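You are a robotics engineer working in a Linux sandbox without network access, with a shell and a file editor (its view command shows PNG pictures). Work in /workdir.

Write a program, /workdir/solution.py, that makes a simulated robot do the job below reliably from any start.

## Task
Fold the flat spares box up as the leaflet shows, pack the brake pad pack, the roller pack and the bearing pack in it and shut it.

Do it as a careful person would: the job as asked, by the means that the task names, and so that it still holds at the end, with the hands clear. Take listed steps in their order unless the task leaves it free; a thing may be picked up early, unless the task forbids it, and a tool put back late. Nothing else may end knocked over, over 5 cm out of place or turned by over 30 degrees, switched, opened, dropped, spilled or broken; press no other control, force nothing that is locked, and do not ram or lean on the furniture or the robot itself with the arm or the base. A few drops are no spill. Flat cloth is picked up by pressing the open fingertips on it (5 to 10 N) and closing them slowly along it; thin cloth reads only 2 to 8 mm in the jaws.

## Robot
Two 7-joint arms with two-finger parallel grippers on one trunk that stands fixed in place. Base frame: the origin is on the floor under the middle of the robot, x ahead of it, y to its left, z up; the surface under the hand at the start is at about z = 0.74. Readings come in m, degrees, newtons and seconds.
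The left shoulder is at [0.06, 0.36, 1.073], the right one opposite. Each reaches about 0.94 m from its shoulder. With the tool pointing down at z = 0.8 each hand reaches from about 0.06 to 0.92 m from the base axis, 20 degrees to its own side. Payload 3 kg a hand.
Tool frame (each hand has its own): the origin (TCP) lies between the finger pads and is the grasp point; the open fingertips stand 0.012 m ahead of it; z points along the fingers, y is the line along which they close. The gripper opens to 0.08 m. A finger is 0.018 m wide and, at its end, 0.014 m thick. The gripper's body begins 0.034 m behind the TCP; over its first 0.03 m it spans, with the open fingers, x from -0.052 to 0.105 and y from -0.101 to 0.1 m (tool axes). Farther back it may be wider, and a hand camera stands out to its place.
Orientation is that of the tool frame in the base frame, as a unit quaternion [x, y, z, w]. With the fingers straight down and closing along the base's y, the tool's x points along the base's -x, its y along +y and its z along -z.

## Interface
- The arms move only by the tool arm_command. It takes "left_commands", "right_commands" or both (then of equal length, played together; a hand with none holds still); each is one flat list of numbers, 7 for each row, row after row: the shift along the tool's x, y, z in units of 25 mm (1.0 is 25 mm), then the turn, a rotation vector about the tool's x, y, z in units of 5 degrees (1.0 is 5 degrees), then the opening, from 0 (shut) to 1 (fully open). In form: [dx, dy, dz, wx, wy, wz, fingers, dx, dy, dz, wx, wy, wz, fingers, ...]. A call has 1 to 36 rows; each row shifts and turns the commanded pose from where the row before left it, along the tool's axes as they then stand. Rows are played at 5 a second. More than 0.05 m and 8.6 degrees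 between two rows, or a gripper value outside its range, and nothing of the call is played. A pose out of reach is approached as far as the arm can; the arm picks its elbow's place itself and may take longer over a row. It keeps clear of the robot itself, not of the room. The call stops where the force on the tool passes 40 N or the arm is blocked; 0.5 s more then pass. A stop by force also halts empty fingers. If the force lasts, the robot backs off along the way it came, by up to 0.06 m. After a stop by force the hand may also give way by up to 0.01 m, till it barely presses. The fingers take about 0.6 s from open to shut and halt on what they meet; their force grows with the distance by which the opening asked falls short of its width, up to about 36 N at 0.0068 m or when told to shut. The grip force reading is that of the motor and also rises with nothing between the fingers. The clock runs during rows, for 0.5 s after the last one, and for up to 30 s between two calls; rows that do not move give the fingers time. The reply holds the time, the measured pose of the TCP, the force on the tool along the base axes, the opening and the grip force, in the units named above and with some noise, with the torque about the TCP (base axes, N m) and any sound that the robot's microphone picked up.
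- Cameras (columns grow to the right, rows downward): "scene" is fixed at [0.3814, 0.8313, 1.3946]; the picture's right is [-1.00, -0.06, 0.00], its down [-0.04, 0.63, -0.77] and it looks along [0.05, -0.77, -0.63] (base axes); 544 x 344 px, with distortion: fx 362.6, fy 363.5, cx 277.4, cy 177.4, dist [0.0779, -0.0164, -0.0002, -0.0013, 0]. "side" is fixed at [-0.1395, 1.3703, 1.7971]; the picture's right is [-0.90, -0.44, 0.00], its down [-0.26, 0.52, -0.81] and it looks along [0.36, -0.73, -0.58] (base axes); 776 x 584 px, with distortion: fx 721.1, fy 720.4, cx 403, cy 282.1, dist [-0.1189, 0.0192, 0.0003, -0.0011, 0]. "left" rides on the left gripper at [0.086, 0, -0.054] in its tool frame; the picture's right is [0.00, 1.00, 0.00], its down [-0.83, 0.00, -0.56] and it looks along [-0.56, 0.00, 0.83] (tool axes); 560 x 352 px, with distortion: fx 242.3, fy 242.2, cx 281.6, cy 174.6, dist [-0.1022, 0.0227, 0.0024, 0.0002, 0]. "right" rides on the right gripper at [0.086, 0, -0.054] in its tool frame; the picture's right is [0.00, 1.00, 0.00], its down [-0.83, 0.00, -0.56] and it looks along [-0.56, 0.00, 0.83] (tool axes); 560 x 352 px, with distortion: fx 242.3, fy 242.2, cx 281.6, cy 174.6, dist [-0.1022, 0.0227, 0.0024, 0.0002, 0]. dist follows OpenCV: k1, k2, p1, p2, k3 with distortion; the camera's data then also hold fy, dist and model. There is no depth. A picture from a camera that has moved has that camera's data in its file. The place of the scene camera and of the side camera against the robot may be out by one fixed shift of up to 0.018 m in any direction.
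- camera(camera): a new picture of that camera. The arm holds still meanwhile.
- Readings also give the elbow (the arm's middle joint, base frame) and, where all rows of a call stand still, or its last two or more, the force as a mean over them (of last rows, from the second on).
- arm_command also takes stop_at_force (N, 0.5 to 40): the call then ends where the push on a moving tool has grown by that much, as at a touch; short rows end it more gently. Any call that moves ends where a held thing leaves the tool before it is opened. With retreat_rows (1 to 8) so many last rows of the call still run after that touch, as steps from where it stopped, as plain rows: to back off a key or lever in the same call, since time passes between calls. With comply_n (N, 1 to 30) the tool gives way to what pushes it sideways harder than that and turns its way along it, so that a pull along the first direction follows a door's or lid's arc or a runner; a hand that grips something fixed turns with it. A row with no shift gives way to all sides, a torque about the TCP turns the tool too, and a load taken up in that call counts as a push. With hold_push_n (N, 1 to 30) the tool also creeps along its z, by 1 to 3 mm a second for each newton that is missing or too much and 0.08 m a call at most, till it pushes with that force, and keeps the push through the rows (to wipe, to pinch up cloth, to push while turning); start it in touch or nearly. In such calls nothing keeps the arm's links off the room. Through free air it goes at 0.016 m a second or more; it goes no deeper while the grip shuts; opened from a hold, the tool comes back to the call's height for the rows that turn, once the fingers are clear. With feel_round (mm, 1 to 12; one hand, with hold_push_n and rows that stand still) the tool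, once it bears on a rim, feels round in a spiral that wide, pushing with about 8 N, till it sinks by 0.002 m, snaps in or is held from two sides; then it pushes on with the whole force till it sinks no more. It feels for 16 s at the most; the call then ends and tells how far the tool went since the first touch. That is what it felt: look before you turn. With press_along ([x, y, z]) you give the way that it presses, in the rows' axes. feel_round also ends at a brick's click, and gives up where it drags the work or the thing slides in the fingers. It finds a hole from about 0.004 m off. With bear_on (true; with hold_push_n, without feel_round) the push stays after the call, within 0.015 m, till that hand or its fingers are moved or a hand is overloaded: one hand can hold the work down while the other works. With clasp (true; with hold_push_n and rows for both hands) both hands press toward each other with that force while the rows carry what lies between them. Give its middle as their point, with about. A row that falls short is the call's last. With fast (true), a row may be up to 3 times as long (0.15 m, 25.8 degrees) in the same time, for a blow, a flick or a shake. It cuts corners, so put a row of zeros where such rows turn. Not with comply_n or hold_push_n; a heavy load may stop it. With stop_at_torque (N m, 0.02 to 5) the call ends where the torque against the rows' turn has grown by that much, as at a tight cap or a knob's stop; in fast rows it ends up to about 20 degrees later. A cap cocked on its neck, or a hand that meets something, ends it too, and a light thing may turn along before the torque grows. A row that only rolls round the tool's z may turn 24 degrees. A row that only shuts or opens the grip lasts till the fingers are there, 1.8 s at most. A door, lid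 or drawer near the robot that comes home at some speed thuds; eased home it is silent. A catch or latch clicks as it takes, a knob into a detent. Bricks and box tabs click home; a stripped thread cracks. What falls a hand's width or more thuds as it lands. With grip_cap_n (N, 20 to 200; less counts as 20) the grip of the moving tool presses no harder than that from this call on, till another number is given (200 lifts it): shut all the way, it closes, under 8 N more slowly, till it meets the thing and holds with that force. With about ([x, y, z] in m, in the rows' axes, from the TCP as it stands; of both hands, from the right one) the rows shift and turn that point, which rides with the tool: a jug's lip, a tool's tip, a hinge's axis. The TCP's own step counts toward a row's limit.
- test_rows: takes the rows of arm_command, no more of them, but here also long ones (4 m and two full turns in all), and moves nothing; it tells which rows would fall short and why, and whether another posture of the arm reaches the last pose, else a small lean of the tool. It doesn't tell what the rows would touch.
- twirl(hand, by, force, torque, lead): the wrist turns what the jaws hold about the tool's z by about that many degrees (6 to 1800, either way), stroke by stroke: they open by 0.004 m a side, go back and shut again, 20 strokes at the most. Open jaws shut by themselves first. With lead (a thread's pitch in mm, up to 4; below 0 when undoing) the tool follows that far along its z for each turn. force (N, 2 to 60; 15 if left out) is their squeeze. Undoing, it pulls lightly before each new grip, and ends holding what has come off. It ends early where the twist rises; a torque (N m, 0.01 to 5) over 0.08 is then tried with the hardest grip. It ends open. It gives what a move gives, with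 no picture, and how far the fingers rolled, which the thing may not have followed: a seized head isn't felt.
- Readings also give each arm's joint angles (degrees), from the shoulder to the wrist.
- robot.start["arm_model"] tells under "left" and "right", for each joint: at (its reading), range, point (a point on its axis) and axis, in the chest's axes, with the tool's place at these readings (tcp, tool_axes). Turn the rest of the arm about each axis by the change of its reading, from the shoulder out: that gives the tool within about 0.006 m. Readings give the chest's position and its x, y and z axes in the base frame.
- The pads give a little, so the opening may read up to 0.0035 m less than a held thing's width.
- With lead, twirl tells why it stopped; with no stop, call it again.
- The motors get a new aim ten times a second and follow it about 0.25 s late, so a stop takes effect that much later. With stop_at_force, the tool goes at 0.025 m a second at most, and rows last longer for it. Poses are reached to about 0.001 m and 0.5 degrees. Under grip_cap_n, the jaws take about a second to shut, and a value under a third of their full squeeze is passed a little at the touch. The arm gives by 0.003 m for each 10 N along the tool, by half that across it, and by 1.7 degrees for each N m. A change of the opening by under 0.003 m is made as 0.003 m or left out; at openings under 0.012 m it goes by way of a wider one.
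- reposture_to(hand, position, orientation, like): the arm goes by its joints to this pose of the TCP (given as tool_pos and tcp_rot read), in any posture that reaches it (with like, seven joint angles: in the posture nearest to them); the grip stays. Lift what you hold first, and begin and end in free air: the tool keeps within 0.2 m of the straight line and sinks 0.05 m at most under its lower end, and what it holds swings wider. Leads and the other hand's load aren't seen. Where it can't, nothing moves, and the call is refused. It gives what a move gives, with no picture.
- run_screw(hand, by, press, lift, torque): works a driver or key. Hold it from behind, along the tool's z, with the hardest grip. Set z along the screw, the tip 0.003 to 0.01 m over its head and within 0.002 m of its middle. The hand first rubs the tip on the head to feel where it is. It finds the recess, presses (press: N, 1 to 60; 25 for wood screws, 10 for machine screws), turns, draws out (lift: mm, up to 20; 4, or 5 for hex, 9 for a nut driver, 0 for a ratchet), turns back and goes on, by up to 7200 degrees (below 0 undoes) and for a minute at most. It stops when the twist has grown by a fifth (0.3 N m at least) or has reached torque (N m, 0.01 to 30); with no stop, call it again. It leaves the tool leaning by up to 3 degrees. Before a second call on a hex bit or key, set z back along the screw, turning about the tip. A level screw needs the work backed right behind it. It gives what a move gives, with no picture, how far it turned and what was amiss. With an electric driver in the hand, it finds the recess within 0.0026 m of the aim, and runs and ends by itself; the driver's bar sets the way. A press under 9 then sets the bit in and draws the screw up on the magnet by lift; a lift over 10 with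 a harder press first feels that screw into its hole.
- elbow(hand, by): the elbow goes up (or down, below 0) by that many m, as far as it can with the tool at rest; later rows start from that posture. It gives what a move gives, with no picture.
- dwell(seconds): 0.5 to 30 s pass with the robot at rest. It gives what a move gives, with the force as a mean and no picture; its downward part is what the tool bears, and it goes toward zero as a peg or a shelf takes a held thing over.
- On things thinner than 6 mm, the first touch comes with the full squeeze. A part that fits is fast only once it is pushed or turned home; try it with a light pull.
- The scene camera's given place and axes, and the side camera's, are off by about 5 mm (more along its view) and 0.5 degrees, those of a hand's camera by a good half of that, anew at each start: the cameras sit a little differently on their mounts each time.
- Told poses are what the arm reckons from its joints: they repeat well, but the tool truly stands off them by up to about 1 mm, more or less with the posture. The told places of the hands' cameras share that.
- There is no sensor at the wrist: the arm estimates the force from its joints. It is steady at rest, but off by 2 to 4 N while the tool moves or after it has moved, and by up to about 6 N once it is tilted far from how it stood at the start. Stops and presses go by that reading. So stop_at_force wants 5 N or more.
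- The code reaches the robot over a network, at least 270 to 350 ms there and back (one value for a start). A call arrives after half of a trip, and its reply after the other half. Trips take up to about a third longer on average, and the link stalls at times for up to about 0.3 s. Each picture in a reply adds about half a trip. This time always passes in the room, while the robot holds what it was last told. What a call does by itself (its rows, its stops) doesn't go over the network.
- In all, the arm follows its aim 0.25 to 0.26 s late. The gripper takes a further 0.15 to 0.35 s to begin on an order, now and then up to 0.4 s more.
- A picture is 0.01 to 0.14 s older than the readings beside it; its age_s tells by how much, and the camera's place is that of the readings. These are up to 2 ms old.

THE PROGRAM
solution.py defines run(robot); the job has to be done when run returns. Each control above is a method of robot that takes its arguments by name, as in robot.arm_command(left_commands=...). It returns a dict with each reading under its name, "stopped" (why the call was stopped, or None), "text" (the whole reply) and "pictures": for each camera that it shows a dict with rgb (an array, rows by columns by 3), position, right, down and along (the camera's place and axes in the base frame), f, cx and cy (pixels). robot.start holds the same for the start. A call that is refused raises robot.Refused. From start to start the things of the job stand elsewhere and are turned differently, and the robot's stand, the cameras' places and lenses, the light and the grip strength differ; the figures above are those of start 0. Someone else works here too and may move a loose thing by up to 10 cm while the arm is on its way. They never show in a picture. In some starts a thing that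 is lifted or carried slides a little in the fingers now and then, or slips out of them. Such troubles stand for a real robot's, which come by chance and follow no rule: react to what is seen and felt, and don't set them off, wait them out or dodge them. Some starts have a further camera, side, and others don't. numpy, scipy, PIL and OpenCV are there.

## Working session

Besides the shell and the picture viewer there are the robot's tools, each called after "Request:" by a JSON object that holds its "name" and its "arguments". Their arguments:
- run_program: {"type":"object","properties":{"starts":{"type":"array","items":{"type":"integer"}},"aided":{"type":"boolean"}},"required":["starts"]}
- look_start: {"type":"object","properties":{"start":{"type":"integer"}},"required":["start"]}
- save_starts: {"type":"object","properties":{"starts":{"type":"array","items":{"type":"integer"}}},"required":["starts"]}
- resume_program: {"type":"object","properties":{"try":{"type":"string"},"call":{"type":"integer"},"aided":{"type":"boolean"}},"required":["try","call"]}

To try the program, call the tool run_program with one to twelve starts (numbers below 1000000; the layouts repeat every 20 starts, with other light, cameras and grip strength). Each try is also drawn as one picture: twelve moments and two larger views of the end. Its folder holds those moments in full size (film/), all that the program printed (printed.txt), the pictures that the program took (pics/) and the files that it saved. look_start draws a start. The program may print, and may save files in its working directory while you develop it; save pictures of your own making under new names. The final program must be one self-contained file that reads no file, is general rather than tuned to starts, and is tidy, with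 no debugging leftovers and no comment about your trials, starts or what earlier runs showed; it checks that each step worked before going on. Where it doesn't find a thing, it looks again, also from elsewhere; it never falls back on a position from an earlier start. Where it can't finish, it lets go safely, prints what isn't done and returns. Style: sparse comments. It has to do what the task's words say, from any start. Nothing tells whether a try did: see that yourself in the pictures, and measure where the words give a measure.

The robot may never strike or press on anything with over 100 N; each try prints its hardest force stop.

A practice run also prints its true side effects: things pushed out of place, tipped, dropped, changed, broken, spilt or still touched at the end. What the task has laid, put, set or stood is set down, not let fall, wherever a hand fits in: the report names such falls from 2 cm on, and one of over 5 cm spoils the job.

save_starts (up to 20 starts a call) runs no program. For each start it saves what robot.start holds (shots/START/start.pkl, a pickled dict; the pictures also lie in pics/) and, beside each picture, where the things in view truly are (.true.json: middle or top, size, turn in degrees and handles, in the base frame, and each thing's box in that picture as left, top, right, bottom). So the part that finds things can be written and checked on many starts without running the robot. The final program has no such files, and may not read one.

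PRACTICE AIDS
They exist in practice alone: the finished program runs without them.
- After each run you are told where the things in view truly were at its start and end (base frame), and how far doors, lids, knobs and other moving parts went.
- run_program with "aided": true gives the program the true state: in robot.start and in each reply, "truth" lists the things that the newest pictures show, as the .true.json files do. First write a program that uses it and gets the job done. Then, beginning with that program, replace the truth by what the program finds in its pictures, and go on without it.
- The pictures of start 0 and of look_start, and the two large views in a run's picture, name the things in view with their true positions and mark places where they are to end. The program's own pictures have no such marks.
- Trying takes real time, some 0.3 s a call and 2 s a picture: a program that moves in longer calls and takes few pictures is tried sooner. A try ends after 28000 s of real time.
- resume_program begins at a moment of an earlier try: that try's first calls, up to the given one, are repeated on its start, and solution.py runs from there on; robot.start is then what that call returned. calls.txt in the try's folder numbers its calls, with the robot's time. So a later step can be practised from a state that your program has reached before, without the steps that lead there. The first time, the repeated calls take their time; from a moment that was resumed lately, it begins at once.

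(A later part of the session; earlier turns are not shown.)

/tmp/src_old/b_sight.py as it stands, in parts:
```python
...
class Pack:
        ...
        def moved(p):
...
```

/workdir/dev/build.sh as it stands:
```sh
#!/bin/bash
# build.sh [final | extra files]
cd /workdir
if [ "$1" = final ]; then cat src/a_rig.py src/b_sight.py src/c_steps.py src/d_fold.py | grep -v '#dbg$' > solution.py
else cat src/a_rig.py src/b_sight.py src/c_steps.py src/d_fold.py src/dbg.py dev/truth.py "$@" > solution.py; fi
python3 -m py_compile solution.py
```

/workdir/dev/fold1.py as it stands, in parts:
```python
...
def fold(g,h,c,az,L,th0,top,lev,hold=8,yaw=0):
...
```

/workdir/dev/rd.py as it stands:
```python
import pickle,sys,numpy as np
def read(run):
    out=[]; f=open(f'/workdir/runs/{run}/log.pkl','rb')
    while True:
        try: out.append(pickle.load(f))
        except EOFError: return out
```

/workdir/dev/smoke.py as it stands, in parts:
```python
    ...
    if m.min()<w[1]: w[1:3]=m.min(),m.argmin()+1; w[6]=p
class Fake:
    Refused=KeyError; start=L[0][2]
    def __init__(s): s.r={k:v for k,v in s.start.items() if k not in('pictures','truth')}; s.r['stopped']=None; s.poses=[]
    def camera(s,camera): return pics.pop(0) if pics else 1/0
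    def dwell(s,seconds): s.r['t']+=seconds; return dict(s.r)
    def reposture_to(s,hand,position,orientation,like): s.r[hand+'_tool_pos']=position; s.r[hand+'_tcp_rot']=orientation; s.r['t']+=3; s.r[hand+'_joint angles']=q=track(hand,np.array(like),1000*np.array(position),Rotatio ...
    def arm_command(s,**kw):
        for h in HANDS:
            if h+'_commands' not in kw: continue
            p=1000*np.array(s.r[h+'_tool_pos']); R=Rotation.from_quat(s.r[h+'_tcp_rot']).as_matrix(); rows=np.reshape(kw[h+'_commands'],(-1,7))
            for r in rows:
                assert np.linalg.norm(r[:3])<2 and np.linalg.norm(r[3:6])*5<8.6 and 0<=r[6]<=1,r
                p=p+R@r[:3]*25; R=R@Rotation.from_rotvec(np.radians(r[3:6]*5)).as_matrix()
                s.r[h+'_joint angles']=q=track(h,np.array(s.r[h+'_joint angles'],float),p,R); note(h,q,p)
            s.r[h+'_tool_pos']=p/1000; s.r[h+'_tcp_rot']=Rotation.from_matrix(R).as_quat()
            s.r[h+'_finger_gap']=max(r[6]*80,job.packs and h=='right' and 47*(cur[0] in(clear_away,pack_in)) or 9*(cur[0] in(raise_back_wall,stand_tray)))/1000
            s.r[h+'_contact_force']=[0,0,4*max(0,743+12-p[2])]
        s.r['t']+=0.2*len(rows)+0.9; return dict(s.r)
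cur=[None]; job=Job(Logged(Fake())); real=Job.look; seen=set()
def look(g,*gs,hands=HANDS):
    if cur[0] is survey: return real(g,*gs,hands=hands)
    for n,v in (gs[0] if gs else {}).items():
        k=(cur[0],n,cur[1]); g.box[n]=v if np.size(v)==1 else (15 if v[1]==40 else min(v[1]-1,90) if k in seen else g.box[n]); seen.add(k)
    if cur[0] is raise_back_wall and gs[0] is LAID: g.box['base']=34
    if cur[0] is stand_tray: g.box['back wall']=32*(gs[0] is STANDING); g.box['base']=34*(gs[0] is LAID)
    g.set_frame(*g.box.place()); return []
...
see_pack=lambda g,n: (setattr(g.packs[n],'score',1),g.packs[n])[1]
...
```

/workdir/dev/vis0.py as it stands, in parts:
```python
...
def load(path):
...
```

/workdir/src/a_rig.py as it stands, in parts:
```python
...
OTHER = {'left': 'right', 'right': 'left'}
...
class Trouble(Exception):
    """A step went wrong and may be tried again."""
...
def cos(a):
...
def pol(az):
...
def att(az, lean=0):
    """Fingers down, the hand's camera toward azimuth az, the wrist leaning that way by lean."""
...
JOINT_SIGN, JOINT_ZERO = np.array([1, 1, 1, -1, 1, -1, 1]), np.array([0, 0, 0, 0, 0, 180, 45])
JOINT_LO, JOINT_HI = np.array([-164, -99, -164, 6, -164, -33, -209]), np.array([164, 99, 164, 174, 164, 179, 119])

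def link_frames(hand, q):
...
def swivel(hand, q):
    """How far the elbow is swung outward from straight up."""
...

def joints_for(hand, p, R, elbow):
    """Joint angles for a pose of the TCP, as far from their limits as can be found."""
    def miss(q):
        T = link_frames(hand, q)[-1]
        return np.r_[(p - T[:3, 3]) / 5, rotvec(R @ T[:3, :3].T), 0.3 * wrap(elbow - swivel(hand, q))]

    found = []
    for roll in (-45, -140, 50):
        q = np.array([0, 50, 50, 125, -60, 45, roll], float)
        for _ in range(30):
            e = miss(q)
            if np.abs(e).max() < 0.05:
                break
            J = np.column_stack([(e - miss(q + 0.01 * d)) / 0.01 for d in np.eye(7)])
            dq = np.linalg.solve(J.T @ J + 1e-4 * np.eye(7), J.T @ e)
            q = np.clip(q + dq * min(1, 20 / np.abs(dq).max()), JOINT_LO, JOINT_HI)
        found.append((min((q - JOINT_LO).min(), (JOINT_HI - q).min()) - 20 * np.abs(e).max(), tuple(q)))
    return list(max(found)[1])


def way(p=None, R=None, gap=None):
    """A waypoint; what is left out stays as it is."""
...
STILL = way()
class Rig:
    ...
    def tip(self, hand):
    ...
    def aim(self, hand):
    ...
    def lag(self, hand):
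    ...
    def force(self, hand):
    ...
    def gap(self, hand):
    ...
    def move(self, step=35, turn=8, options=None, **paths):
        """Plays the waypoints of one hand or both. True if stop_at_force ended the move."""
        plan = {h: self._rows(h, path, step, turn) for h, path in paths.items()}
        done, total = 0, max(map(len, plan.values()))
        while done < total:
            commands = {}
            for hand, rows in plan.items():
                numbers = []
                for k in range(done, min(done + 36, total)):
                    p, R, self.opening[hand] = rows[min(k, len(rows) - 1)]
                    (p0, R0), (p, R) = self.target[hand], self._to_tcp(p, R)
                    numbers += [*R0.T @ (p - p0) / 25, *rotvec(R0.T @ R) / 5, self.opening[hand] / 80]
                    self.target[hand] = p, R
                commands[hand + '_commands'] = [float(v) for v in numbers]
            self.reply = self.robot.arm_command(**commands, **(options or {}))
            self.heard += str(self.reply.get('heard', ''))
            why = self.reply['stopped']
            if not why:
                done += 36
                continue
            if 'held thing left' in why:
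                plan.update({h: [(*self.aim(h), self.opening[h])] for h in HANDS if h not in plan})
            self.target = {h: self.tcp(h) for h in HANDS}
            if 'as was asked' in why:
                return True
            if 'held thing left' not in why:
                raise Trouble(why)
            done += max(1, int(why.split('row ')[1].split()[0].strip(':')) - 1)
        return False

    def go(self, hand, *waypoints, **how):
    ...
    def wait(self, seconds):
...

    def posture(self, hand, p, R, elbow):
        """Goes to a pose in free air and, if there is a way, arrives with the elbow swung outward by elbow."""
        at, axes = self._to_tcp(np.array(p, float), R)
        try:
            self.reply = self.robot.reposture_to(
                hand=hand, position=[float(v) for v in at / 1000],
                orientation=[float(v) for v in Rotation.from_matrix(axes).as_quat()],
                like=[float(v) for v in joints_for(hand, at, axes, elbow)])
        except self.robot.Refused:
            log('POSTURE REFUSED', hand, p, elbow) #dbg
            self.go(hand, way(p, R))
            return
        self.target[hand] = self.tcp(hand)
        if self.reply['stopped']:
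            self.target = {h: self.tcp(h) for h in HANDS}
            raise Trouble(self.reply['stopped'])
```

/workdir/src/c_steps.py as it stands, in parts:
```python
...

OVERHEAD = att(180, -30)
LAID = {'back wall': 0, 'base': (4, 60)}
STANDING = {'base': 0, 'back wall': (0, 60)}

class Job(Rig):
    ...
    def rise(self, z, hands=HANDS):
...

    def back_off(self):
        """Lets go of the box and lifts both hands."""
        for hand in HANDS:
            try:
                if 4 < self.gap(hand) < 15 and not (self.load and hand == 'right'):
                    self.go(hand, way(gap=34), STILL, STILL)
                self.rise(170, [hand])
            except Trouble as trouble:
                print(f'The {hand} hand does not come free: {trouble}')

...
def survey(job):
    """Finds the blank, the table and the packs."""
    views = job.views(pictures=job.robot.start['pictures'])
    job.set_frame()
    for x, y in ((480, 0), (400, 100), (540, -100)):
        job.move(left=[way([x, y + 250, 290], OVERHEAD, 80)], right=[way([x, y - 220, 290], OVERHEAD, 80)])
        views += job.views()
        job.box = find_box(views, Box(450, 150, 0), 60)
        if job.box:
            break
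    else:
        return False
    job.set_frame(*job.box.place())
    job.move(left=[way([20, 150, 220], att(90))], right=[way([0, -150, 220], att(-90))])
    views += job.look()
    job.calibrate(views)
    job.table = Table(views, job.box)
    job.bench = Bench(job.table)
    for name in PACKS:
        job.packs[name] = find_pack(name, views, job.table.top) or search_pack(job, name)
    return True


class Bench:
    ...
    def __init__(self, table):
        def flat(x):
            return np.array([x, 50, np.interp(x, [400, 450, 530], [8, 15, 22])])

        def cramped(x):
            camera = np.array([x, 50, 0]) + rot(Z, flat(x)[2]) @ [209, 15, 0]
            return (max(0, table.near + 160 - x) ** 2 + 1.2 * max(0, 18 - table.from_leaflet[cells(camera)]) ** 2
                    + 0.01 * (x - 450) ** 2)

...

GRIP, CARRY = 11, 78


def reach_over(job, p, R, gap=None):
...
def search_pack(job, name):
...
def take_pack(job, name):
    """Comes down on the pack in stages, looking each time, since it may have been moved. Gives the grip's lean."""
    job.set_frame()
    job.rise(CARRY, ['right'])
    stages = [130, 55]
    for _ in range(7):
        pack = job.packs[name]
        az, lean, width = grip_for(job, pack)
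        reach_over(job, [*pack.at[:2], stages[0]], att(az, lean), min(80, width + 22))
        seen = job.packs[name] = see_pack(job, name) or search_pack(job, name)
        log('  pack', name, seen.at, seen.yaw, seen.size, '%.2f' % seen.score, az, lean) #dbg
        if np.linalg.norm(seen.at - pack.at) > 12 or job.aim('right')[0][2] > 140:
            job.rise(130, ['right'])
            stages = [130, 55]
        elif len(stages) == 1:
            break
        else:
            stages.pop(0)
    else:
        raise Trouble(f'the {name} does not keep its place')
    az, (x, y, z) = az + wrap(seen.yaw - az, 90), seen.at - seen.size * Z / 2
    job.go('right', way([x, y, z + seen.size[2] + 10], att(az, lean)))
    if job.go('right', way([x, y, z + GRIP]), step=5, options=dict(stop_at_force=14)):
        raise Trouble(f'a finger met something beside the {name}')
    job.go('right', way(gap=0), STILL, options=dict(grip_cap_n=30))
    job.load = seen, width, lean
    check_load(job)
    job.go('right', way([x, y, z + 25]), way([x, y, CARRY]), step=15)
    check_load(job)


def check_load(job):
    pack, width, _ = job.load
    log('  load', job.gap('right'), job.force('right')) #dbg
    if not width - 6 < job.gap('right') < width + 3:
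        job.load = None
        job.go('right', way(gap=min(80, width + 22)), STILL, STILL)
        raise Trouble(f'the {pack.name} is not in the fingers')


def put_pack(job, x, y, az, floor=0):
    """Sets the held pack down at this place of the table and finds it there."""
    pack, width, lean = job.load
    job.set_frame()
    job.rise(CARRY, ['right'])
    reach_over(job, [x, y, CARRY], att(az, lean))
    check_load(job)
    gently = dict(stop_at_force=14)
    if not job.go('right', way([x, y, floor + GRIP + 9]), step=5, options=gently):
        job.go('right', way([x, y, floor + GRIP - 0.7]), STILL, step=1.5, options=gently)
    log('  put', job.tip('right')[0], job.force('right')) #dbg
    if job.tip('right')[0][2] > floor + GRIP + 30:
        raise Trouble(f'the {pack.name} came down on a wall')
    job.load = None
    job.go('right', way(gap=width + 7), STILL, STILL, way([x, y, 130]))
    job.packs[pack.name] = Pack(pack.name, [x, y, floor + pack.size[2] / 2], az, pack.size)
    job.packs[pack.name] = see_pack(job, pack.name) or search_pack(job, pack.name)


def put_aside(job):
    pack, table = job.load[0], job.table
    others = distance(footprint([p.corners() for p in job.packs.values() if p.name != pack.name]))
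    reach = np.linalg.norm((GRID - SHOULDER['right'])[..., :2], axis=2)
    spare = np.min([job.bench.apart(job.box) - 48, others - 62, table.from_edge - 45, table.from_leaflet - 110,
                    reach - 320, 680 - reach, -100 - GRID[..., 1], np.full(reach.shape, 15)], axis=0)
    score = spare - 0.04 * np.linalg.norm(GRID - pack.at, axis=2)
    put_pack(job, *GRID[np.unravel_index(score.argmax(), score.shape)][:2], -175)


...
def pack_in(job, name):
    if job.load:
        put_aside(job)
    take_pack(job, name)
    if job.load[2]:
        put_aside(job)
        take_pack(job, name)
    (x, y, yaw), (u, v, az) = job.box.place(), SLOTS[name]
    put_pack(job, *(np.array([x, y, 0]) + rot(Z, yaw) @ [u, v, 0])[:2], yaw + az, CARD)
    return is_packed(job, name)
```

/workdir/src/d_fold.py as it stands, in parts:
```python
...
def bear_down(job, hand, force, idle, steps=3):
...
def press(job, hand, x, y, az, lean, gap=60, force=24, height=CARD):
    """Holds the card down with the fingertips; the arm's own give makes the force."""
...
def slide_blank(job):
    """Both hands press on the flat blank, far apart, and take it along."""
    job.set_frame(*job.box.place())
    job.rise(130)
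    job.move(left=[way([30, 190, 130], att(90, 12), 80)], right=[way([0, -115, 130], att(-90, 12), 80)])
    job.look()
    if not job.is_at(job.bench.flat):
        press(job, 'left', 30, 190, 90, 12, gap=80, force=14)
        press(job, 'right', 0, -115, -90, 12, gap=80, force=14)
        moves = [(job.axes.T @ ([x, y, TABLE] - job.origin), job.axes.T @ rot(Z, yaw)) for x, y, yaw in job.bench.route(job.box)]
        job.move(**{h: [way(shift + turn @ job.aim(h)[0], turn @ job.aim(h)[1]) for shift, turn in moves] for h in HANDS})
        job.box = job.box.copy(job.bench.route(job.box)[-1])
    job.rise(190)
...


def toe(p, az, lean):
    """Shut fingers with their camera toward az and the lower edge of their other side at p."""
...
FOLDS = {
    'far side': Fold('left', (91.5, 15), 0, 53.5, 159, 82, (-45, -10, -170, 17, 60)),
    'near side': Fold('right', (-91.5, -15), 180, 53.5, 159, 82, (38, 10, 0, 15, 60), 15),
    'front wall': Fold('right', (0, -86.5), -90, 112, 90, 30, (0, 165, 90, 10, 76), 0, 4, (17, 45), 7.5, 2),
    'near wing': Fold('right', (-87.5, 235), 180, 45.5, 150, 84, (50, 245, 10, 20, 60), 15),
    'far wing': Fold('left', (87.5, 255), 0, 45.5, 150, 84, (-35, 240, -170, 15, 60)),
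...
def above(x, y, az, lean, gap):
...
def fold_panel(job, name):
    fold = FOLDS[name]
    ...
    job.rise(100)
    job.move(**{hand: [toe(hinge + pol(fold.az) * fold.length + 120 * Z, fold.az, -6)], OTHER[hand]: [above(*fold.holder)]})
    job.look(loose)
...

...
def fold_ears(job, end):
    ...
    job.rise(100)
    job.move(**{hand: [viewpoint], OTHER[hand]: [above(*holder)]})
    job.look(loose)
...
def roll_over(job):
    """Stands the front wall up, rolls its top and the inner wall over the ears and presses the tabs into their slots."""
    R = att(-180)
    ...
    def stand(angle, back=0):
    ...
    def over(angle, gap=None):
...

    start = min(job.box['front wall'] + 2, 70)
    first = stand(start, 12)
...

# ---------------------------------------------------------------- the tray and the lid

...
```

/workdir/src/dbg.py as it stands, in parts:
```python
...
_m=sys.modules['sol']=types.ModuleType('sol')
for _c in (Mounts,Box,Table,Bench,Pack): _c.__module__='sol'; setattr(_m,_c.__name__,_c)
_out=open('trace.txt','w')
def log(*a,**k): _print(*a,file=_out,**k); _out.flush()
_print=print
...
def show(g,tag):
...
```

```bash
cd /workdir; python3 - <<'E'
s=open('/workdir/src/d_fold.py').read()
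a=s.index("    start = min(job.box['front wall'] + 2, 70)")
b=s.index("# ---------------------------------------------------------------- the tray and the lid")
s=s[:a]+'''    if job.box['wall top'] + job.box['inner wall'] > 65:
        outside = -86.5 - 57 * cos(job.box['front wall']) - 10
        job.go('right', way([0, outside + 40, 110], R, 80), way([0, outside + 40, 35]))
        job.go('right', way([0, -48, 35]), way([0, -48, 47]), step=6)
    else:
        start = min(job.box['front wall'] + 2, 70)
        first = stand(start, 12)
        job.go('right', way(first[0] + 40 * Z, R, 60), first)
        job.go('right', *[stand(a) for a in np.linspace(start, 88, 8)], *[over(a, 60) for a in (22, 35, 50, 65, 80, 90)], step=8)
        job.go('right', over(100, 60), over(108, 60), step=5)
    show(job, 'over') #dbg
    job.go('right', over(108), STILL, *[over(a) for a in range(112, 161, 4)], STILL, step=5)
    job.go('right', over(166), STILL, STILL, over(172), STILL, STILL, way([0, -83.4, 16], R, 0), *[STILL] * 4, step=2,
           options=dict(grip_cap_n=200))
    show(job, 'pinched'); log(job.lag('right'), job.force('right'), job.gap('right'), job.heard) #dbg


def press_tabs(job):
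    """The palm pushes the inner wall down, while a loose grip keeps its tabs over their slots."""
    pinched, idle, job.heard = job.gap('right'), job.force('right')[2], ''
    if not 7 < pinched < 12:
        raise Trouble('the front wall is not in the fingers')
    opening = pinched - 0.5
    for _ in range(6):
        job.go('right', way([0, -83.4, 14], gap=13), STILL, way(gap=opening), *[STILL] * 4)
        job.go('right', way([0, -83.4, 4]), STILL, step=1.4)
        bear_down(job, 'right', 34, idle, 5)
        log('  tabs %.1f' % opening, job.tip('right')[0], job.force('right'), job.gap('right'), job.reply['right_grip_force'], job.heard); show(job, '') #dbg
        if 'click' in job.heard:
            job.wait(3)
            break
        opening += -0.7 if job.gap('right') > pinched + 1.3 else 0.4
    job.go('right', way([0, -83.4, 10]), way(gap=24), STILL, STILL, way([0, -83.4, 18]), way(gap=46), STILL, step=3)
    job.go('right', way([0, -83.4, 100]))


LOCKED = {'wall top': 83, 'inner wall': 96, 'front wall': 90}
UNLOCKED = {'wall top': 30, 'front wall': (20, 75), 'inner wall': (-35, 95)}


def lock_front(job):
    def locked():
        job.rise(125)
        job.go('right', way([0, -150, 130], att(-90)))
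        job.look(LOCKED, UNLOCKED, {'wall top': 0, 'inner wall': 0, 'front wall': (20, 75)})
        return job.box['front wall'] > 82

    if locked():
        return True
    job.go('left', above(*FOLDS['front wall'].holder))
    press(job, 'left', *FOLDS['front wall'].holder)
    roll_over(job)
    press_tabs(job)
    return locked()


'''+s[b:]
s=s.replace('''"""Stands the front wall up, rolls its top and the inner wall over the ears and presses the tabs into their slots."""''','''"""Stands the front wall up and rolls its top and the inner wall over the ears, till the fingers pinch them."""''')
open('/workdir/src/d_fold.py','w').write(s)
s=open('/workdir/src/a_rig.py').read()
s=s.replace("""            why = self.reply['stopped']
""","""            why = self.reply['stopped'] or next((key for key in self.reply if 'out of reach' in key), None)
""")
open('/workdir/src/a_rig.py','w').write(s)
s=open('dev/smoke.py').read()
s=s.replace("9*(cur[0] in(raise_back_wall,stand_tray))","9*(cur[0] in(raise_back_wall,stand_tray,lock_front))")
s=s.replace("    if cur[0] is raise_back_wall and","    if cur[0] is lock_front: g.box['front wall']=90 if 'L' in seen else 40; g.box['wall top']=g.box['inner wall']=0; seen.add('L')\n    if cur[0] is raise_back_wall and")
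s=s.replace("        s.r['t']+=0.2*len(rows)","        s.r['heard']='click'; s.r['t']+=0.2*len(rows)")
open('dev/smoke.py','w').write(s)
E
dev/build.sh; time python3 dev/smoke.py 068_start12 all
```

```text
068_start12 [410.   50.    9.4] t 740.9999999999994 306
  clear_away brake pad pack l sig 0.164 low 9.000 j4 13 sw 4..5 [407. 337. 985.]
  clear_away brake pad pack r sig 0.038 low 0.038 j4 7 sw -1..5 [ 384. -264.  852.]
  clear_away roller pack l sig 0.166 low 9.000 j4 18 sw 4..4 [ 420.  300. 1012.]
  clear_away roller pack r sig 0.046 low 0.046 j4 7 sw -2..2 [ 384. -264.  882.]
  clear_away bearing pack l sig 0.166 low 9.000 j4 18 sw 4..4 [ 420.  300. 1012.]
  clear_away bearing pack r sig 0.091 low 0.091 j4 29 sw 0..4 [ 498. -222.  882.]
  slide_blank  l sig 0.045 low 0.049 j4 8 sw -10..8 [405. 400. 882.]
  slide_blank  r sig 0.054 low 0.081 j4 27 sw -6..14 [429. -66. 882.]
  after_slide_blank  l sig 0.141 low 9.000 j2 45 sw 55..55 [551. 114. 952.]
  after_slide_blank  r sig 0.123 low 9.000 j4 28 sw 38..38 [359. -20. 952.]
  fold_panel far side l sig 0.135 low 0.135 j2 34 sw 52..56 [571.  92. 754.]
  fold_panel far side r sig 0.095 low 0.102 j7 13 sw 27..36 [364.  32. 749.]
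  fold_panel near side l sig 0.144 low 0.144 j2 31 sw 54..59 [449.  67. 749.]
  fold_panel near side r sig 0.094 low 0.094 j7 22 sw 28..36 [249.   8. 754.]
  after_fold_panel  r sig 0.098 low 9.000 j4 23 sw 30..45 [ 375. -108.  882.]
  fold_ears back l sig 0.033 low 0.033 j4 3 sw 13..57 [272. 165. 850.]
  fold_ears back r sig 0.107 low 0.107 j4 24 sw 41..53 [ 386. -111.  881.]
  fold_ears front l sig 0.029 low 0.029 j4 8 sw 3..26 [383. 215. 877.]
  fold_ears front r sig 0.098 low 0.098 j4 17 sw 39..49 [ 317. -103.  850.]
  fold_panel front wall l sig 0.030 low 0.036 j4 7 sw 7..20 [383. 215. 877.]
  fold_panel front wall r sig 0.122 low 0.122 j4 30 sw 37..44 [ 446. -167.  848.]
  lock_front  r sig 0.079 low 0.104 j4 26 sw 23..42 [ 448. -177.  857.]
  lock_front  l sig 0.024 low 0.039 j4 6 sw 9..16 [383. 215. 877.]
  raise_back_wall  l sig 0.037 low 0.127 j6 3 sw 13..71 [391. 165. 913.]
  raise_back_wall  r sig 0.104 low 9.000 j4 21 sw 30..44 [ 413. -213.  952.]
  fold_panel near wing l sig 0.148 low 0.148 j2 27 sw 62..67 [451. 230. 749.]
  fold_panel near wing r sig 0.116 low 0.118 j7 44 sw 31..37 [267. 132. 754.]
  fold_panel far wing r sig 0.102 low 0.102 j7 41 sw 29..34 [370. 185. 749.]
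  fold_panel far wing l sig 0.136 low 0.136 j4 33 sw 56..64 [459. 244. 769.]
  after_fold_panel  l sig 0.123 low 9.000 j4 9 sw 53..58 [364. 288. 882.]
  fold_panel flap l sig 0.100 low 0.100 j4 8 sw 46..55 [349. 320. 848.]
  fold_panel flap r sig 0.126 low 0.126 j2 35 sw 47..48 [436. 133. 749.]
  stand_tray  l sig 0.105 low 9.000 j4 8 sw 49..56 [364. 289. 887.]
  stand_tray  r sig 0.104 low 0.119 j4 42 sw 24..47 [ 497. -109.  912.]
  pack_in brake pad pack r sig 0.031 low 0.049 j4 9 sw 12..43 [ 384. -264.  830.]
  pack_in roller pack r sig 0.069 low 0.089 j4 30 sw 17..39 [ 504. -244.  882.]
  pack_in bearing pack r sig 0.113 low 0.131 j2 41 sw 25..45 [473.  58. 765.]
  shut_lid  l sig 0.061 low 9.000 j4 12 sw -8..57 [448. 240. 900.]
  shut_lid  r sig 0.101 low 0.118 j4 37 sw 38..56 [ 496. -104.  848.]
real	0m2.677s
user	0m2.770s
sys	0m0.080s
```

```bash
cd /workdir; python3 - <<'E'
s=open('/workdir/src/c_steps.py').read()
s=s.replace('''    def back_off(self):''','''    def ready(self, **poses):
        """Brings the hands to these poses in free air and swings the elbows out, away from awkward postures."""
        self.move(**{hand: [pose] for hand, pose in poses.items()})
        for hand in poses:
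            if swivel(hand, self.reply[hand + '_joint angles']) < ELBOW[hand] - 14:
                self.posture(hand, *self.aim(hand), ELBOW[hand])

    def back_off(self):''')
s=s.replace("OVERHEAD = att(180, -30)\n","OVERHEAD = att(180, -30)\nELBOW = {'left': 60, 'right': 38}\n")
s=s.replace("""            return np.array([x, 50, np.interp(x, [400, 450, 530], [8, 15, 22])])""","""            return np.array([x, np.interp(x, [400, 450], [25, 50]), np.interp(x, [400, 450, 530], [8, 15, 22])])""")
s=s.replace("""camera = np.array([x, 50, 0]) + rot""","""camera = flat(x) * [1, 1, 0] + rot""")
s=s.replace("""        seen = job.packs[name] = see_pack(job, name) or search_pack(job, name)
        log('  pack'""","""        if stages[0] > 100:
            job.ready(right=STILL)
        seen = job.packs[name] = see_pack(job, name) or search_pack(job, name)
        log('  pack'""")
s=s.replace("reach - 320, 680","reach - 335, 680")
open('/workdir/src/c_steps.py','w').write(s)
s=open('/workdir/src/d_fold.py').read()
s=s.replace("job.move(left=[way([30, 190, 130], att(90, 12), 80)], right=[way([0, -115, 130], att(-90, 12), 80)])","job.ready(left=way([30, 190, 130], att(90, 12), 80), right=way([0, -115, 130], att(-90, 12), 80))")
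s=s.replace("job.move(**{hand: [toe(hinge + pol(fold.az) * fold.length + 120 * Z, fold.az, -6)], OTHER[hand]: [above(*fold.holder)]})","job.ready(**{hand: toe(hinge + pol(fold.az) * fold.length + 120 * Z, fold.az, -6), OTHER[hand]: above(*fold.holder)})")
s=s.replace("job.move(**{hand: [viewpoint], OTHER[hand]: [above(*holder)]})","job.ready(**{hand: viewpoint, OTHER[hand]: above(*holder)})")
s=s.replace("    job.go('left', above(*FOLDS['front wall'].holder))\n","    job.ready(left=above(*FOLDS['front wall'].holder))\n")
open('/workdir/src/d_fold.py','w').write(s)
s=open('dev/smoke.py').read()
s=s.replace("def reposture_to(s,hand,position,orientation,like): ","def reposture_to(s,hand,position,orientation,like): same=np.linalg.norm(np.array(position)-s.r[hand+'_tool_pos'])<0.002; dq=np.abs(np.array(like)-s.r[hand+'_joint angles']).max(); same and (dq>75 or len(sys.argv)>2) and _print('\\n  jump',cur[0].__name__,hand,np.round(s.r[hand+'_joint angles']),np.round(like),end=''); ")
open('dev/smoke.py','w').write(s)
E
dev/build.sh; python3 dev/smoke.py 068_start12 all
```

```text
068_start12 [410.   30.    9.4] 
  jump clear_away right [ 31.  -1.  23. 153.   1.  28. -61.] [-39.  38.  87. 148. -58.  47. -21.]
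  jump clear_away right [-88.  17. 118. 162. -31.  30.  18.] [-71.  38.  97. 158. -59.  46.  37.]
  jump slide_blank left [  18.  -13.  -29.  166.   13.   26. -101.] [-119.   60.   91.  160.  -68.   54.  -46.]
  jump fold_ears left [-77.  33.  97. 157. -55.  42. -13.] [-73.  60.  93. 154. -74.  64.  -2.]
  jump pack_in right [-61.  23.  70. 140. -37.  38.  34.] [-69.  39.  78. 138. -55.  48.  45.]t 763.7999999999994 317
  clear_away brake pad pack l sig 0.164 low 9.000 j4 13 sw 4..5 [407. 337. 985.]
  clear_away brake pad pack r sig 0.034 low 0.050 j4 11 sw -0..38 [ 404. -280.  852.]
  clear_away roller pack l sig 0.166 low 9.000 j4 18 sw 4..4 [ 420.  300. 1012.]
  clear_away roller pack r sig 0.073 low 0.082 j4 10 sw 15..38 [ 385. -234.  882.]
  clear_away bearing pack l sig 0.166 low 9.000 j4 18 sw 4..4 [ 420.  300. 1012.]
  clear_away bearing pack r sig 0.106 low 0.117 j4 34 sw 29..39 [ 505. -212.  882.]
  slide_blank  l sig 0.075 low 0.106 j4 8 sw 5..66 [405. 400. 882.]
  slide_blank  r sig 0.093 low 0.093 j4 30 sw 35..52 [429. -86. 912.]
  after_slide_blank  l sig 0.140 low 9.000 j2 45 sw 55..55 [551.  94. 952.]
  after_slide_blank  r sig 0.124 low 9.000 j4 25 sw 38..38 [359. -40. 952.]
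  fold_panel far side l sig 0.135 low 0.135 j2 34 sw 52..57 [571.  72. 754.]
  fold_panel far side r sig 0.082 low 0.097 j7 12 sw 24..34 [364.  12. 749.]
  fold_panel near side l sig 0.143 low 0.143 j2 31 sw 54..59 [449.  47. 749.]
  fold_panel near side r sig 0.081 low 0.083 j4 23 sw 25..34 [248. -12. 848.]
  after_fold_panel  r sig 0.080 low 9.000 j4 21 sw 26..45 [ 358. -104.  876.]
  fold_ears back l sig 0.098 low 0.112 j4 8 sw 33..60 [272. 145. 850.]
  fold_ears back r sig 0.103 low 0.103 j4 21 sw 39..51 [ 386. -131.  881.]
  fold_ears front l sig 0.115 low 0.115 j4 14 sw 60..63 [383. 195. 877.]
  fold_ears front r sig 0.086 low 0.086 j4 15 sw 34..47 [ 317. -123.  850.]
  fold_panel front wall l sig 0.109 low 0.109 j4 14 sw 57..60 [383. 195. 877.]
  fold_panel front wall r sig 0.110 low 0.114 j4 28 sw 33..40 [ 446. -187.  848.]
  lock_front  r sig 0.063 low 0.096 j4 24 sw 18..37 [ 448. -197.  857.]
  lock_front  l sig 0.103 low 0.103 j4 14 sw 53..57 [383. 195. 877.]
  raise_back_wall  l sig 0.038 low 0.128 j6 8 sw 44..79 [391. 145. 913.]
  raise_back_wall  r sig 0.104 low 9.000 j4 19 sw 30..42 [ 413. -233.  952.]
  fold_panel near wing l sig 0.148 low 0.148 j2 27 sw 62..67 [451. 230. 749.]
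  fold_panel near wing r sig 0.116 low 0.118 j7 44 sw 31..37 [267. 132. 754.]
  fold_panel far wing r sig 0.102 low 0.102 j7 41 sw 29..34 [370. 185. 749.]
  fold_panel far wing l sig 0.136 low 0.136 j4 33 sw 56..64 [459. 244. 769.]
  after_fold_panel  l sig 0.123 low 9.000 j4 9 sw 53..58 [364. 288. 882.]
  fold_panel flap l sig 0.100 low 0.100 j4 8 sw 46..55 [349. 320. 848.]
  fold_panel flap r sig 0.126 low 0.126 j2 35 sw 47..48 [436. 133. 749.]
  stand_tray  l sig 0.105 low 9.000 j4 8 sw 49..56 [364. 289. 887.]
  stand_tray  r sig 0.104 low 0.119 j4 42 sw 24..47 [ 497. -109.  912.]
  pack_in brake pad pack r sig 0.040 low 0.057 j4 13 sw 15..45 [ 404. -280.  830.]
  pack_in roller pack r sig 0.088 low 0.116 j4 34 sw 22..42 [ 524. -260.  882.]
  pack_in bearing pack r sig 0.138 low 0.138 j2 31 sw 41..57 [473.  58. 765.]
  shut_lid  l sig 0.061 low 9.000 j4 12 sw -8..57 [448. 240. 900.]
  shut_lid  r sig 0.114 low 0.135 j2 23 sw 54..70 [492. -74. 815.]
```

```bash
cd /workdir; python3 - <<'E'
s=open('dev/smoke.py').read()
a=s.index("same=np.linalg"); b=s.index("s.r[hand+'_tool_pos']=position")
s=s[:a]+"dev(hand,np.array(s.r[hand+'_joint angles']),np.array(like)); "+s[b:]
s=s.replace("class Fake:","""def dev(h,a,b):
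    P=np.array([(lambda T:T[:3,3]+12*T[:3,2])(link_frames(h,a+(b-a)*u)[-1]) for u in np.linspace(0,1,21)]); S=np.linspace(P[0],P[-1],41)
    d=np.linalg.norm(P[:,None]-S,axis=2).min(1); k=d.argmax()
    if d.max()>45 or len(sys.argv)>2: _print('\\n  posture',cur[0].__name__,h[0],'dq %.0f dev %.0f'%(np.abs(a-b).max(),d.max()),P[0].round(),P[k].round(),P[-1].round(),'zmin %.0f'%(P[:,2].min()-740),end='')
class Fake:""")
open('dev/smoke.py','w').write(s)
E
python3 dev/smoke.py 068_start12 all | grep posture
```

```text
  posture clear_away r dq 70 dev 91 [304. -19. 870.] [258. -54. 799.] [304. -19. 870.] zmin 59
  posture clear_away r dq 29 dev 11 [ 347. -141.  870.] [ 348. -139.  881.] [ 347. -141.  870.] zmin 130
  posture slide_blank l dq 138 dev 226 [406. 397. 870.] [230. 372. 730.] [406. 397. 870.] zmin -10
  posture after_slide_blank l dq 86 dev 20 [409. 222. 930.] [494. 168. 925.] [551.  94. 940.] zmin 185
  posture after_slide_blank r dq 102 dev 3 [429. -83. 930.] [395. -59. 937.] [361. -39. 940.] zmin 190
  posture fold_ears l dq 26 dev 5 [385. 178. 870.] [382. 177. 873.] [385. 178. 870.] zmin 130
  posture raise_back_wall l dq 78 dev 38 [383. 193. 870.] [438.  83. 892.] [424. -52. 940.] zmin 130
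  posture raise_back_wall l dq 59 dev 37 [497.   2. 926.] [511. 118. 922.] [450. 245. 940.] zmin 181
  posture raise_back_wall r dq 84 dev 40 [ 413. -233.  940.] [379. -37. 930.] [277. 120. 940.] zmin 190
  posture after_fold_panel l dq 51 dev 1 [421. 309. 870.] [403. 302. 869.] [364. 288. 870.] zmin 129
  posture pack_in r dq 18 dev 6 [ 524. -260.  870.] [ 520. -258.  866.] [ 524. -260.  870.] zmin 126
  posture shut_lid l dq 56 dev 33 [458. 310. 980.] [429. 283. 938.] [437. 312. 907.] zmin 167t 763.7999999999994 317
```

```bash
cd /workdir; python3 - <<'E'
s=open('/workdir/src/a_rig.py').read()
s=s.replace('''def joints_for(hand, p, R, elbow):
    """Joint angles for a pose of the TCP, as far from their limits as can be found."""''','''def joints_for(hand, p, R, elbow, seeds):
    """Joint angles for a pose of the TCP, as far from their limits as can be found from these seeds."""''')
s=s.replace('''    for roll in (-45, -140, 50):
        q = np.array([0, 50, 50, 125, -60, 45, roll], float)
''','''    for q in np.array(seeds, float):
''')
s=s.replace("JOINT_LO, JOINT_HI =","SEEDS = [(0, 50, 50, 125, -60, 45, roll) for roll in (-45, -140, 50)]\nJOINT_LO, JOINT_HI =")
s=s.replace("def posture(self, hand, p, R, elbow):","def posture(self, hand, p, R, elbow, seeds=SEEDS):")
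s=s.replace("joints_for(hand, at, axes, elbow)","joints_for(hand, at, axes, elbow, seeds)")
open('/workdir/src/a_rig.py','w').write(s)
s=open('/workdir/src/c_steps.py').read()
s=s.replace('''        for hand in poses:
            if swivel(hand, self.reply[hand + '_joint angles']) < ELBOW[hand] - 14:
                self.posture(hand, *self.aim(hand), ELBOW[hand])
''','''        for hand in [*poses] * 5:
            joints = self.reply[hand + '_joint angles']
            if swivel(hand, joints) < ELBOW[hand] - 12:
                self.posture(hand, *self.aim(hand), min(ELBOW[hand], swivel(hand, joints) + 20), [joints])
''')
open('/workdir/src/c_steps.py','w').write(s)
E
dev/build.sh; python3 dev/smoke.py 068_start12 all | grep posture; for r in 067_start{0,5,7,8,11,16} 068_start{1,3,4,6,9,10,12}; do python3 dev/smoke.py $r 2>&1 | tail -12 | grep -v "raise_back_wall  l sig 0.03"; done
```

```text
  posture clear_away r dq 115 dev 67 [304. -19. 870.] [329.  -9. 932.] [304. -19. 870.] zmin 130
  posture clear_away r dq 21 dev 4 [304. -19. 870.] [300. -19. 870.] [304. -19. 870.] zmin 130
  posture clear_away r dq 25 dev 8 [ 347. -141.  870.] [ 348. -139.  878.] [ 347. -141.  870.] zmin 130
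  posture slide_blank l dq 45 dev 17 [406. 397. 870.] [412. 402. 885.] [406. 397. 870.] zmin 130
  posture slide_blank l dq 26 dev 6 [406. 397. 870.] [406. 395. 875.] [406. 397. 870.] zmin 130
  posture slide_blank l dq 14 dev 1 [406. 397. 870.] [405. 396. 871.] [406. 397. 870.] zmin 130
  posture after_slide_blank l dq 164 dev 232 [409. 222. 930.] [ 513.  346. 1097.] [551.  94. 940.] zmin 105
  posture after_slide_blank r dq 190 dev 195 [429. -83. 930.] [ 491. -157. 1100.] [361. -39. 940.] zmin 88
  posture fold_ears l dq 20 dev 3 [385. 178. 870.] [384. 178. 872.] [386. 178. 870.] zmin 130
  posture lock_front l dq 14 dev 1 [383. 193. 865.] [382. 193. 865.] [383. 193. 865.] zmin 125
  posture raise_back_wall l dq 79 dev 38 [383. 193. 870.] [437.  85. 889.] [424. -52. 940.] zmin 130
  posture raise_back_wall l dq 59 dev 37 [497.   2. 926.] [511. 118. 922.] [450. 245. 940.] zmin 181
  posture raise_back_wall r dq 84 dev 40 [ 413. -233.  940.] [379. -37. 930.] [277. 120. 940.] zmin 190
  posture after_fold_panel l dq 51 dev 1 [421. 309. 870.] [403. 302. 869.] [364. 288. 870.] zmin 129
  posture pack_in r dq 18 dev 6 [ 524. -260.  870.] [ 520. -258.  866.] [ 524. -260.  870.] zmin 126
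  posture shut_lid l dq 56 dev 33 [458. 310. 980.] [429. 283. 938.] [437. 312. 907.] zmin 167t 775.7999999999995 321
067_start0 [396.  25.   8.] 
  posture after_slide_blank l dq 163 dev 208 [399. 217. 930.] [ 506.  331. 1068.] [539.  85. 940.] zmin 94t 773.3999999999994 326
  clear_away bearing pack r sig 0.028 low 0.047 j4 9 sw 11..33 [ 307. -128.  830.]
  slide_blank  l sig 0.073 low 0.093 j4 0 sw 7..61 [358. 284. 882.]
  raise_back_wall  l sig 0.040 low 0.128 j6 8 sw 45..79 [380. 140. 913.]
  pack_in roller pack r sig 0.040 low 0.057 j4 12 sw 15..45 [ 404. -292.  830.]
067_start5 [414.  32.  10.] 
  posture slide_blank l dq 98 dev 60 [488. 291. 870.] [460. 301. 818.] [488. 291. 870.] zmin 78t 777.7999999999994 326
  clear_away roller pack r sig 0.016 low 0.041 j4 10 sw -15..37 [ 404. -280.  830.]
  clear_away bearing pack r sig 0.039 low 0.114 j4 11 sw -15..39 [ 404. -280.  882.]
  pack_in roller pack r sig 0.038 low 0.056 j4 12 sw 14..44 [ 404. -280.  830.]
067_start7 [450.  50.  15.] 
  posture after_slide_blank r dq 186 dev 280 [480. -61. 930.] [ 523. -144. 1194.] [408. -23. 940.] zmin 117t 750.4999999999998 314
  slide_blank  r sig 0.115 low 0.117 j1 0 sw 32..63 [404.  87. 882.]
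067_start8 [410.   30.    9.4] t 787.6999999999995 326
067_start11 [520.   50.   21.1] t 750.1999999999996 313
  raise_back_wall  l sig 0.022 low 0.130 j2 2 sw 36..89 [478. 158. 913.]
067_start16 [472.   50.   16.9] t 753.5999999999996 314
  clear_away brake pad pack r sig 0.029 low 0.071 j4 21 sw 1..38 [ 464. -268.  882.]
  clear_away bearing pack r sig 0.005 low 0.122 j4 21 sw 2..36 [ 464. -268.  882.]
068_start1 [410.   30.    9.4] 
  posture slide_blank l dq 89 dev 47 [515. 448. 870.] [493. 447. 829.] [515. 448. 870.] zmin 89
  posture after_slide_blank r dq 187 dev 338 [429. -83. 930.] [ 486. -228. 1230.] [361. -39. 940.] zmin 108t 777.8999999999994 326
  slide_blank  r sig 0.101 low 0.133 j1 0 sw 27..91 [462. 111. 882.]
  pack_in brake pad pack r sig 0.040 low 0.057 j4 13 sw 15..45 [ 404. -280.  830.]
068_start3 [450.  50.  15.] 
  posture after_slide_blank l dq 162 dev 212 [430. 241. 930.] [ 528.  353. 1083.] [585. 127. 940.] zmin 103t 756.3999999999997 316
  clear_away brake pad pack r sig 0.020 low 0.043 j4 5 sw -3..37 [ 334. -181.  882.]
  clear_away bearing pack r sig 0.029 low 0.125 j4 11 sw -18..39 [ 412. -360.  882.]
068_start4 [450.  50.  15.] 
  posture after_slide_blank r dq 190 dev 184 [480. -61. 930.] [ 521. -108. 1103.] [408. -23. 940.] zmin 98t 755.3999999999995 315
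  clear_away bearing pack r sig 0.040 low 0.111 j1 14 sw 7..38 [ 608. -224.  762.]
  slide_blank  r sig 0.097 low 0.097 j1 3 sw 28..45 [480. -11. 751.]
068_start6 [450.  50.  15.] 
  posture slide_blank l dq 95 dev 57 [500. 290. 870.] [474. 299. 821.] [500. 290. 870.] zmin 81t 769.4999999999995 325
  clear_away roller pack r sig 0.040 low 0.055 j4 11 sw 14..39 [ 412. -336.  852.]
  pack_in bearing pack r sig 0.073 low 0.074 j4 4 sw 35..56 [ 258. -203.  882.]
068_start9 [468.   50.   16.6] t 755.1999999999995 313
068_start10 [450.  50.  15.] 
  posture clear_away r dq 73 dev 47 [ 446. -159.  870.] [ 425. -169.  829.] [ 446. -159.  870.] zmin 89
  posture after_slide_blank l dq 162 dev 218 [430. 241. 930.] [ 528.  355. 1089.] [585. 127. 940.] zmin 105t 722.5999999999998 302
068_start12 [410.   30.    9.4] 
  posture clear_away r dq 115 dev 67 [304. -19. 870.] [329.  -9. 932.] [304. -19. 870.] zmin 130
  posture after_slide_blank l dq 164 dev 232 [409. 222. 930.] [ 513.  346. 1097.] [551.  94. 940.] zmin 105
  posture after_slide_blank r dq 190 dev 195 [429. -83. 930.] [ 491. -157. 1100.] [361. -39. 940.] zmin 88t 775.7999999999995 321
  clear_away brake pad pack r sig 0.037 low 0.053 j1 0 sw -0..38 [304. -19. 768.]
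  slide_blank  r sig 0.112 low 0.112 j1 0 sw 32..62 [436.  90. 826.]
  pack_in brake pad pack r sig 0.040 low 0.057 j4 13 sw 15..45 [ 404. -280.  830.]
```

```bash
cd /workdir; python3 - <<'E'
s=open('/workdir/src/c_steps.py').read()
s=s.replace("job.move(left=[way([x, y + 250, 290], OVERHEAD, 80)], right=[way([x, y - 220, 290], OVERHEAD, 80)])","job.ready(left=way([x, y + 250, 290], OVERHEAD, 80), right=way([x, y - 220, 290], OVERHEAD, 80))")
s=s.replace("job.move(left=[way([20, 150, 220], att(90))], right=[way([0, -150, 220], att(-90))])","job.ready(left=way([20, 150, 220], att(90)), right=way([0, -150, 220], att(-90)))")
s=s.replace("job.load = seen, width, lean","job.load = Load(seen, width, az, lean)")
s=s.replace("GRIP, CARRY = 11, 78\n","GRIP, CARRY = 11, 78\nLoad = namedtuple('Load', 'pack width az lean')\n")
s=s.replace("pack, width, _ = job.load","pack, width, *_ = job.load")
s=s.replace("pack, width, lean = job.load","pack, width, _, lean = job.load")
s=s.replace("pack, table = job.load[0], job.table","pack, table = job.load.pack, job.table")
s=s.replace("[:2], -175)","[:2], np.clip(job.load.az, -160, -90))")
s=s.replace("if job.load[2]:","if job.load.lean:")
s=s.replace(""" since it may have been moved. Gives the grip's lean.""",""" since it may have been moved.""")
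open('/workdir/src/c_steps.py','w').write(s)
s=open('/workdir/src/dbg.py').read()
s=s.replace("Bench,Pack)","Bench,Pack,Load)")
open('/workdir/src/dbg.py','w').write(s)
# the survey pictures were taken with the same tool poses, so the replay still holds
E
rm /tmp/smoke/*_start*.pkl; dev/build.sh; cat > dev/smokeall.sh <<'E'
cd /workdir; for r in 067_start{0,5,7,8,11,16} 068_start{1,3,4,6,9,10,12} $MORE; do python3 dev/smoke.py $r 2>&1 | tail -12 | grep -v "raise_back_wall  l sig 0.03"; done
E
bash dev/smokeall.sh
```

```text
  posture survey l dq 91 dev 46 [ 480.  250. 1030.] [472. 250. 985.] [ 480.  250. 1030.] zmin 245067_start0 [396.  25.   8.] t 774.3999999999995 327
  slide_blank  l sig 0.119 low 0.124 j4 4 sw 85..92 [358. 284. 882.]
  raise_back_wall  l sig 0.040 low 0.128 j6 8 sw 45..79 [380. 140. 913.]
067_start5 [414.  32.  10.] t 763.1999999999994 325
  slide_blank  l sig 0.143 low 0.144 j2 4 sw 86..94 [410. 227. 751.]
067_start7 [450.  50.  15.] t 751.0999999999997 314
  slide_blank  l sig 0.144 low 0.145 j2 1 sw 86..97 [429. 244. 751.]
067_start8 [410.   30.    9.4] t 782.8999999999996 326
  slide_blank  l sig 0.138 low 0.139 j2 0 sw 88..99 [509. 504. 766.]
067_start11 [520.   50.   21.1] t 746.3999999999996 313
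  slide_blank  l sig 0.145 low 0.145 j2 3 sw 84..91 [654. 308. 751.]
  raise_back_wall  l sig 0.022 low 0.130 j2 2 sw 36..89 [478. 158. 913.]
067_start16 [472.   50.   16.9] t 742.9999999999998 313
  slide_blank  l sig 0.150 low 0.150 j2 6 sw 82..87 [615. 300. 751.]
068_start1 [410.   30.    9.4] t 775.0999999999996 326
  slide_blank  l sig 0.138 low 0.139 j2 0 sw 87..99 [484. 385. 751.]
068_start3 [450.  50.  15.] t 742.5999999999999 313
068_start4 [450.  50.  15.] t 741.5999999999996 313
  slide_blank  l sig 0.149 low 0.149 j2 5 sw 84..91 [538. 295. 751.]
  pack_in roller pack r sig 0.047 low 0.058 j4 9 sw 19..46 [ 376. -283.  882.]
068_start6 [450.  50.  15.] t 761.8999999999997 324
  slide_blank  l sig 0.148 low 0.148 j2 5 sw 85..92 [429. 244. 751.]
  pack_in bearing pack r sig 0.057 low 0.057 j4 3 sw 27..51 [ 258. -203.  830.]
068_start9 [468.   50.   16.6] t 750.7999999999997 313
  slide_blank  l sig 0.149 low 0.150 j2 3 sw 85..94 [594. 337. 751.]
068_start10 [450.  50.  15.] t 721.5999999999998 302
  slide_blank  l sig 0.142 low 0.143 j2 4 sw 86..94 [429. 244. 751.]
068_start12 [410.   30.    9.4] t 768.3999999999995 326
  slide_blank  l sig 0.138 low 0.138 j2 0 sw 88..100 [406. 331. 751.]
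```

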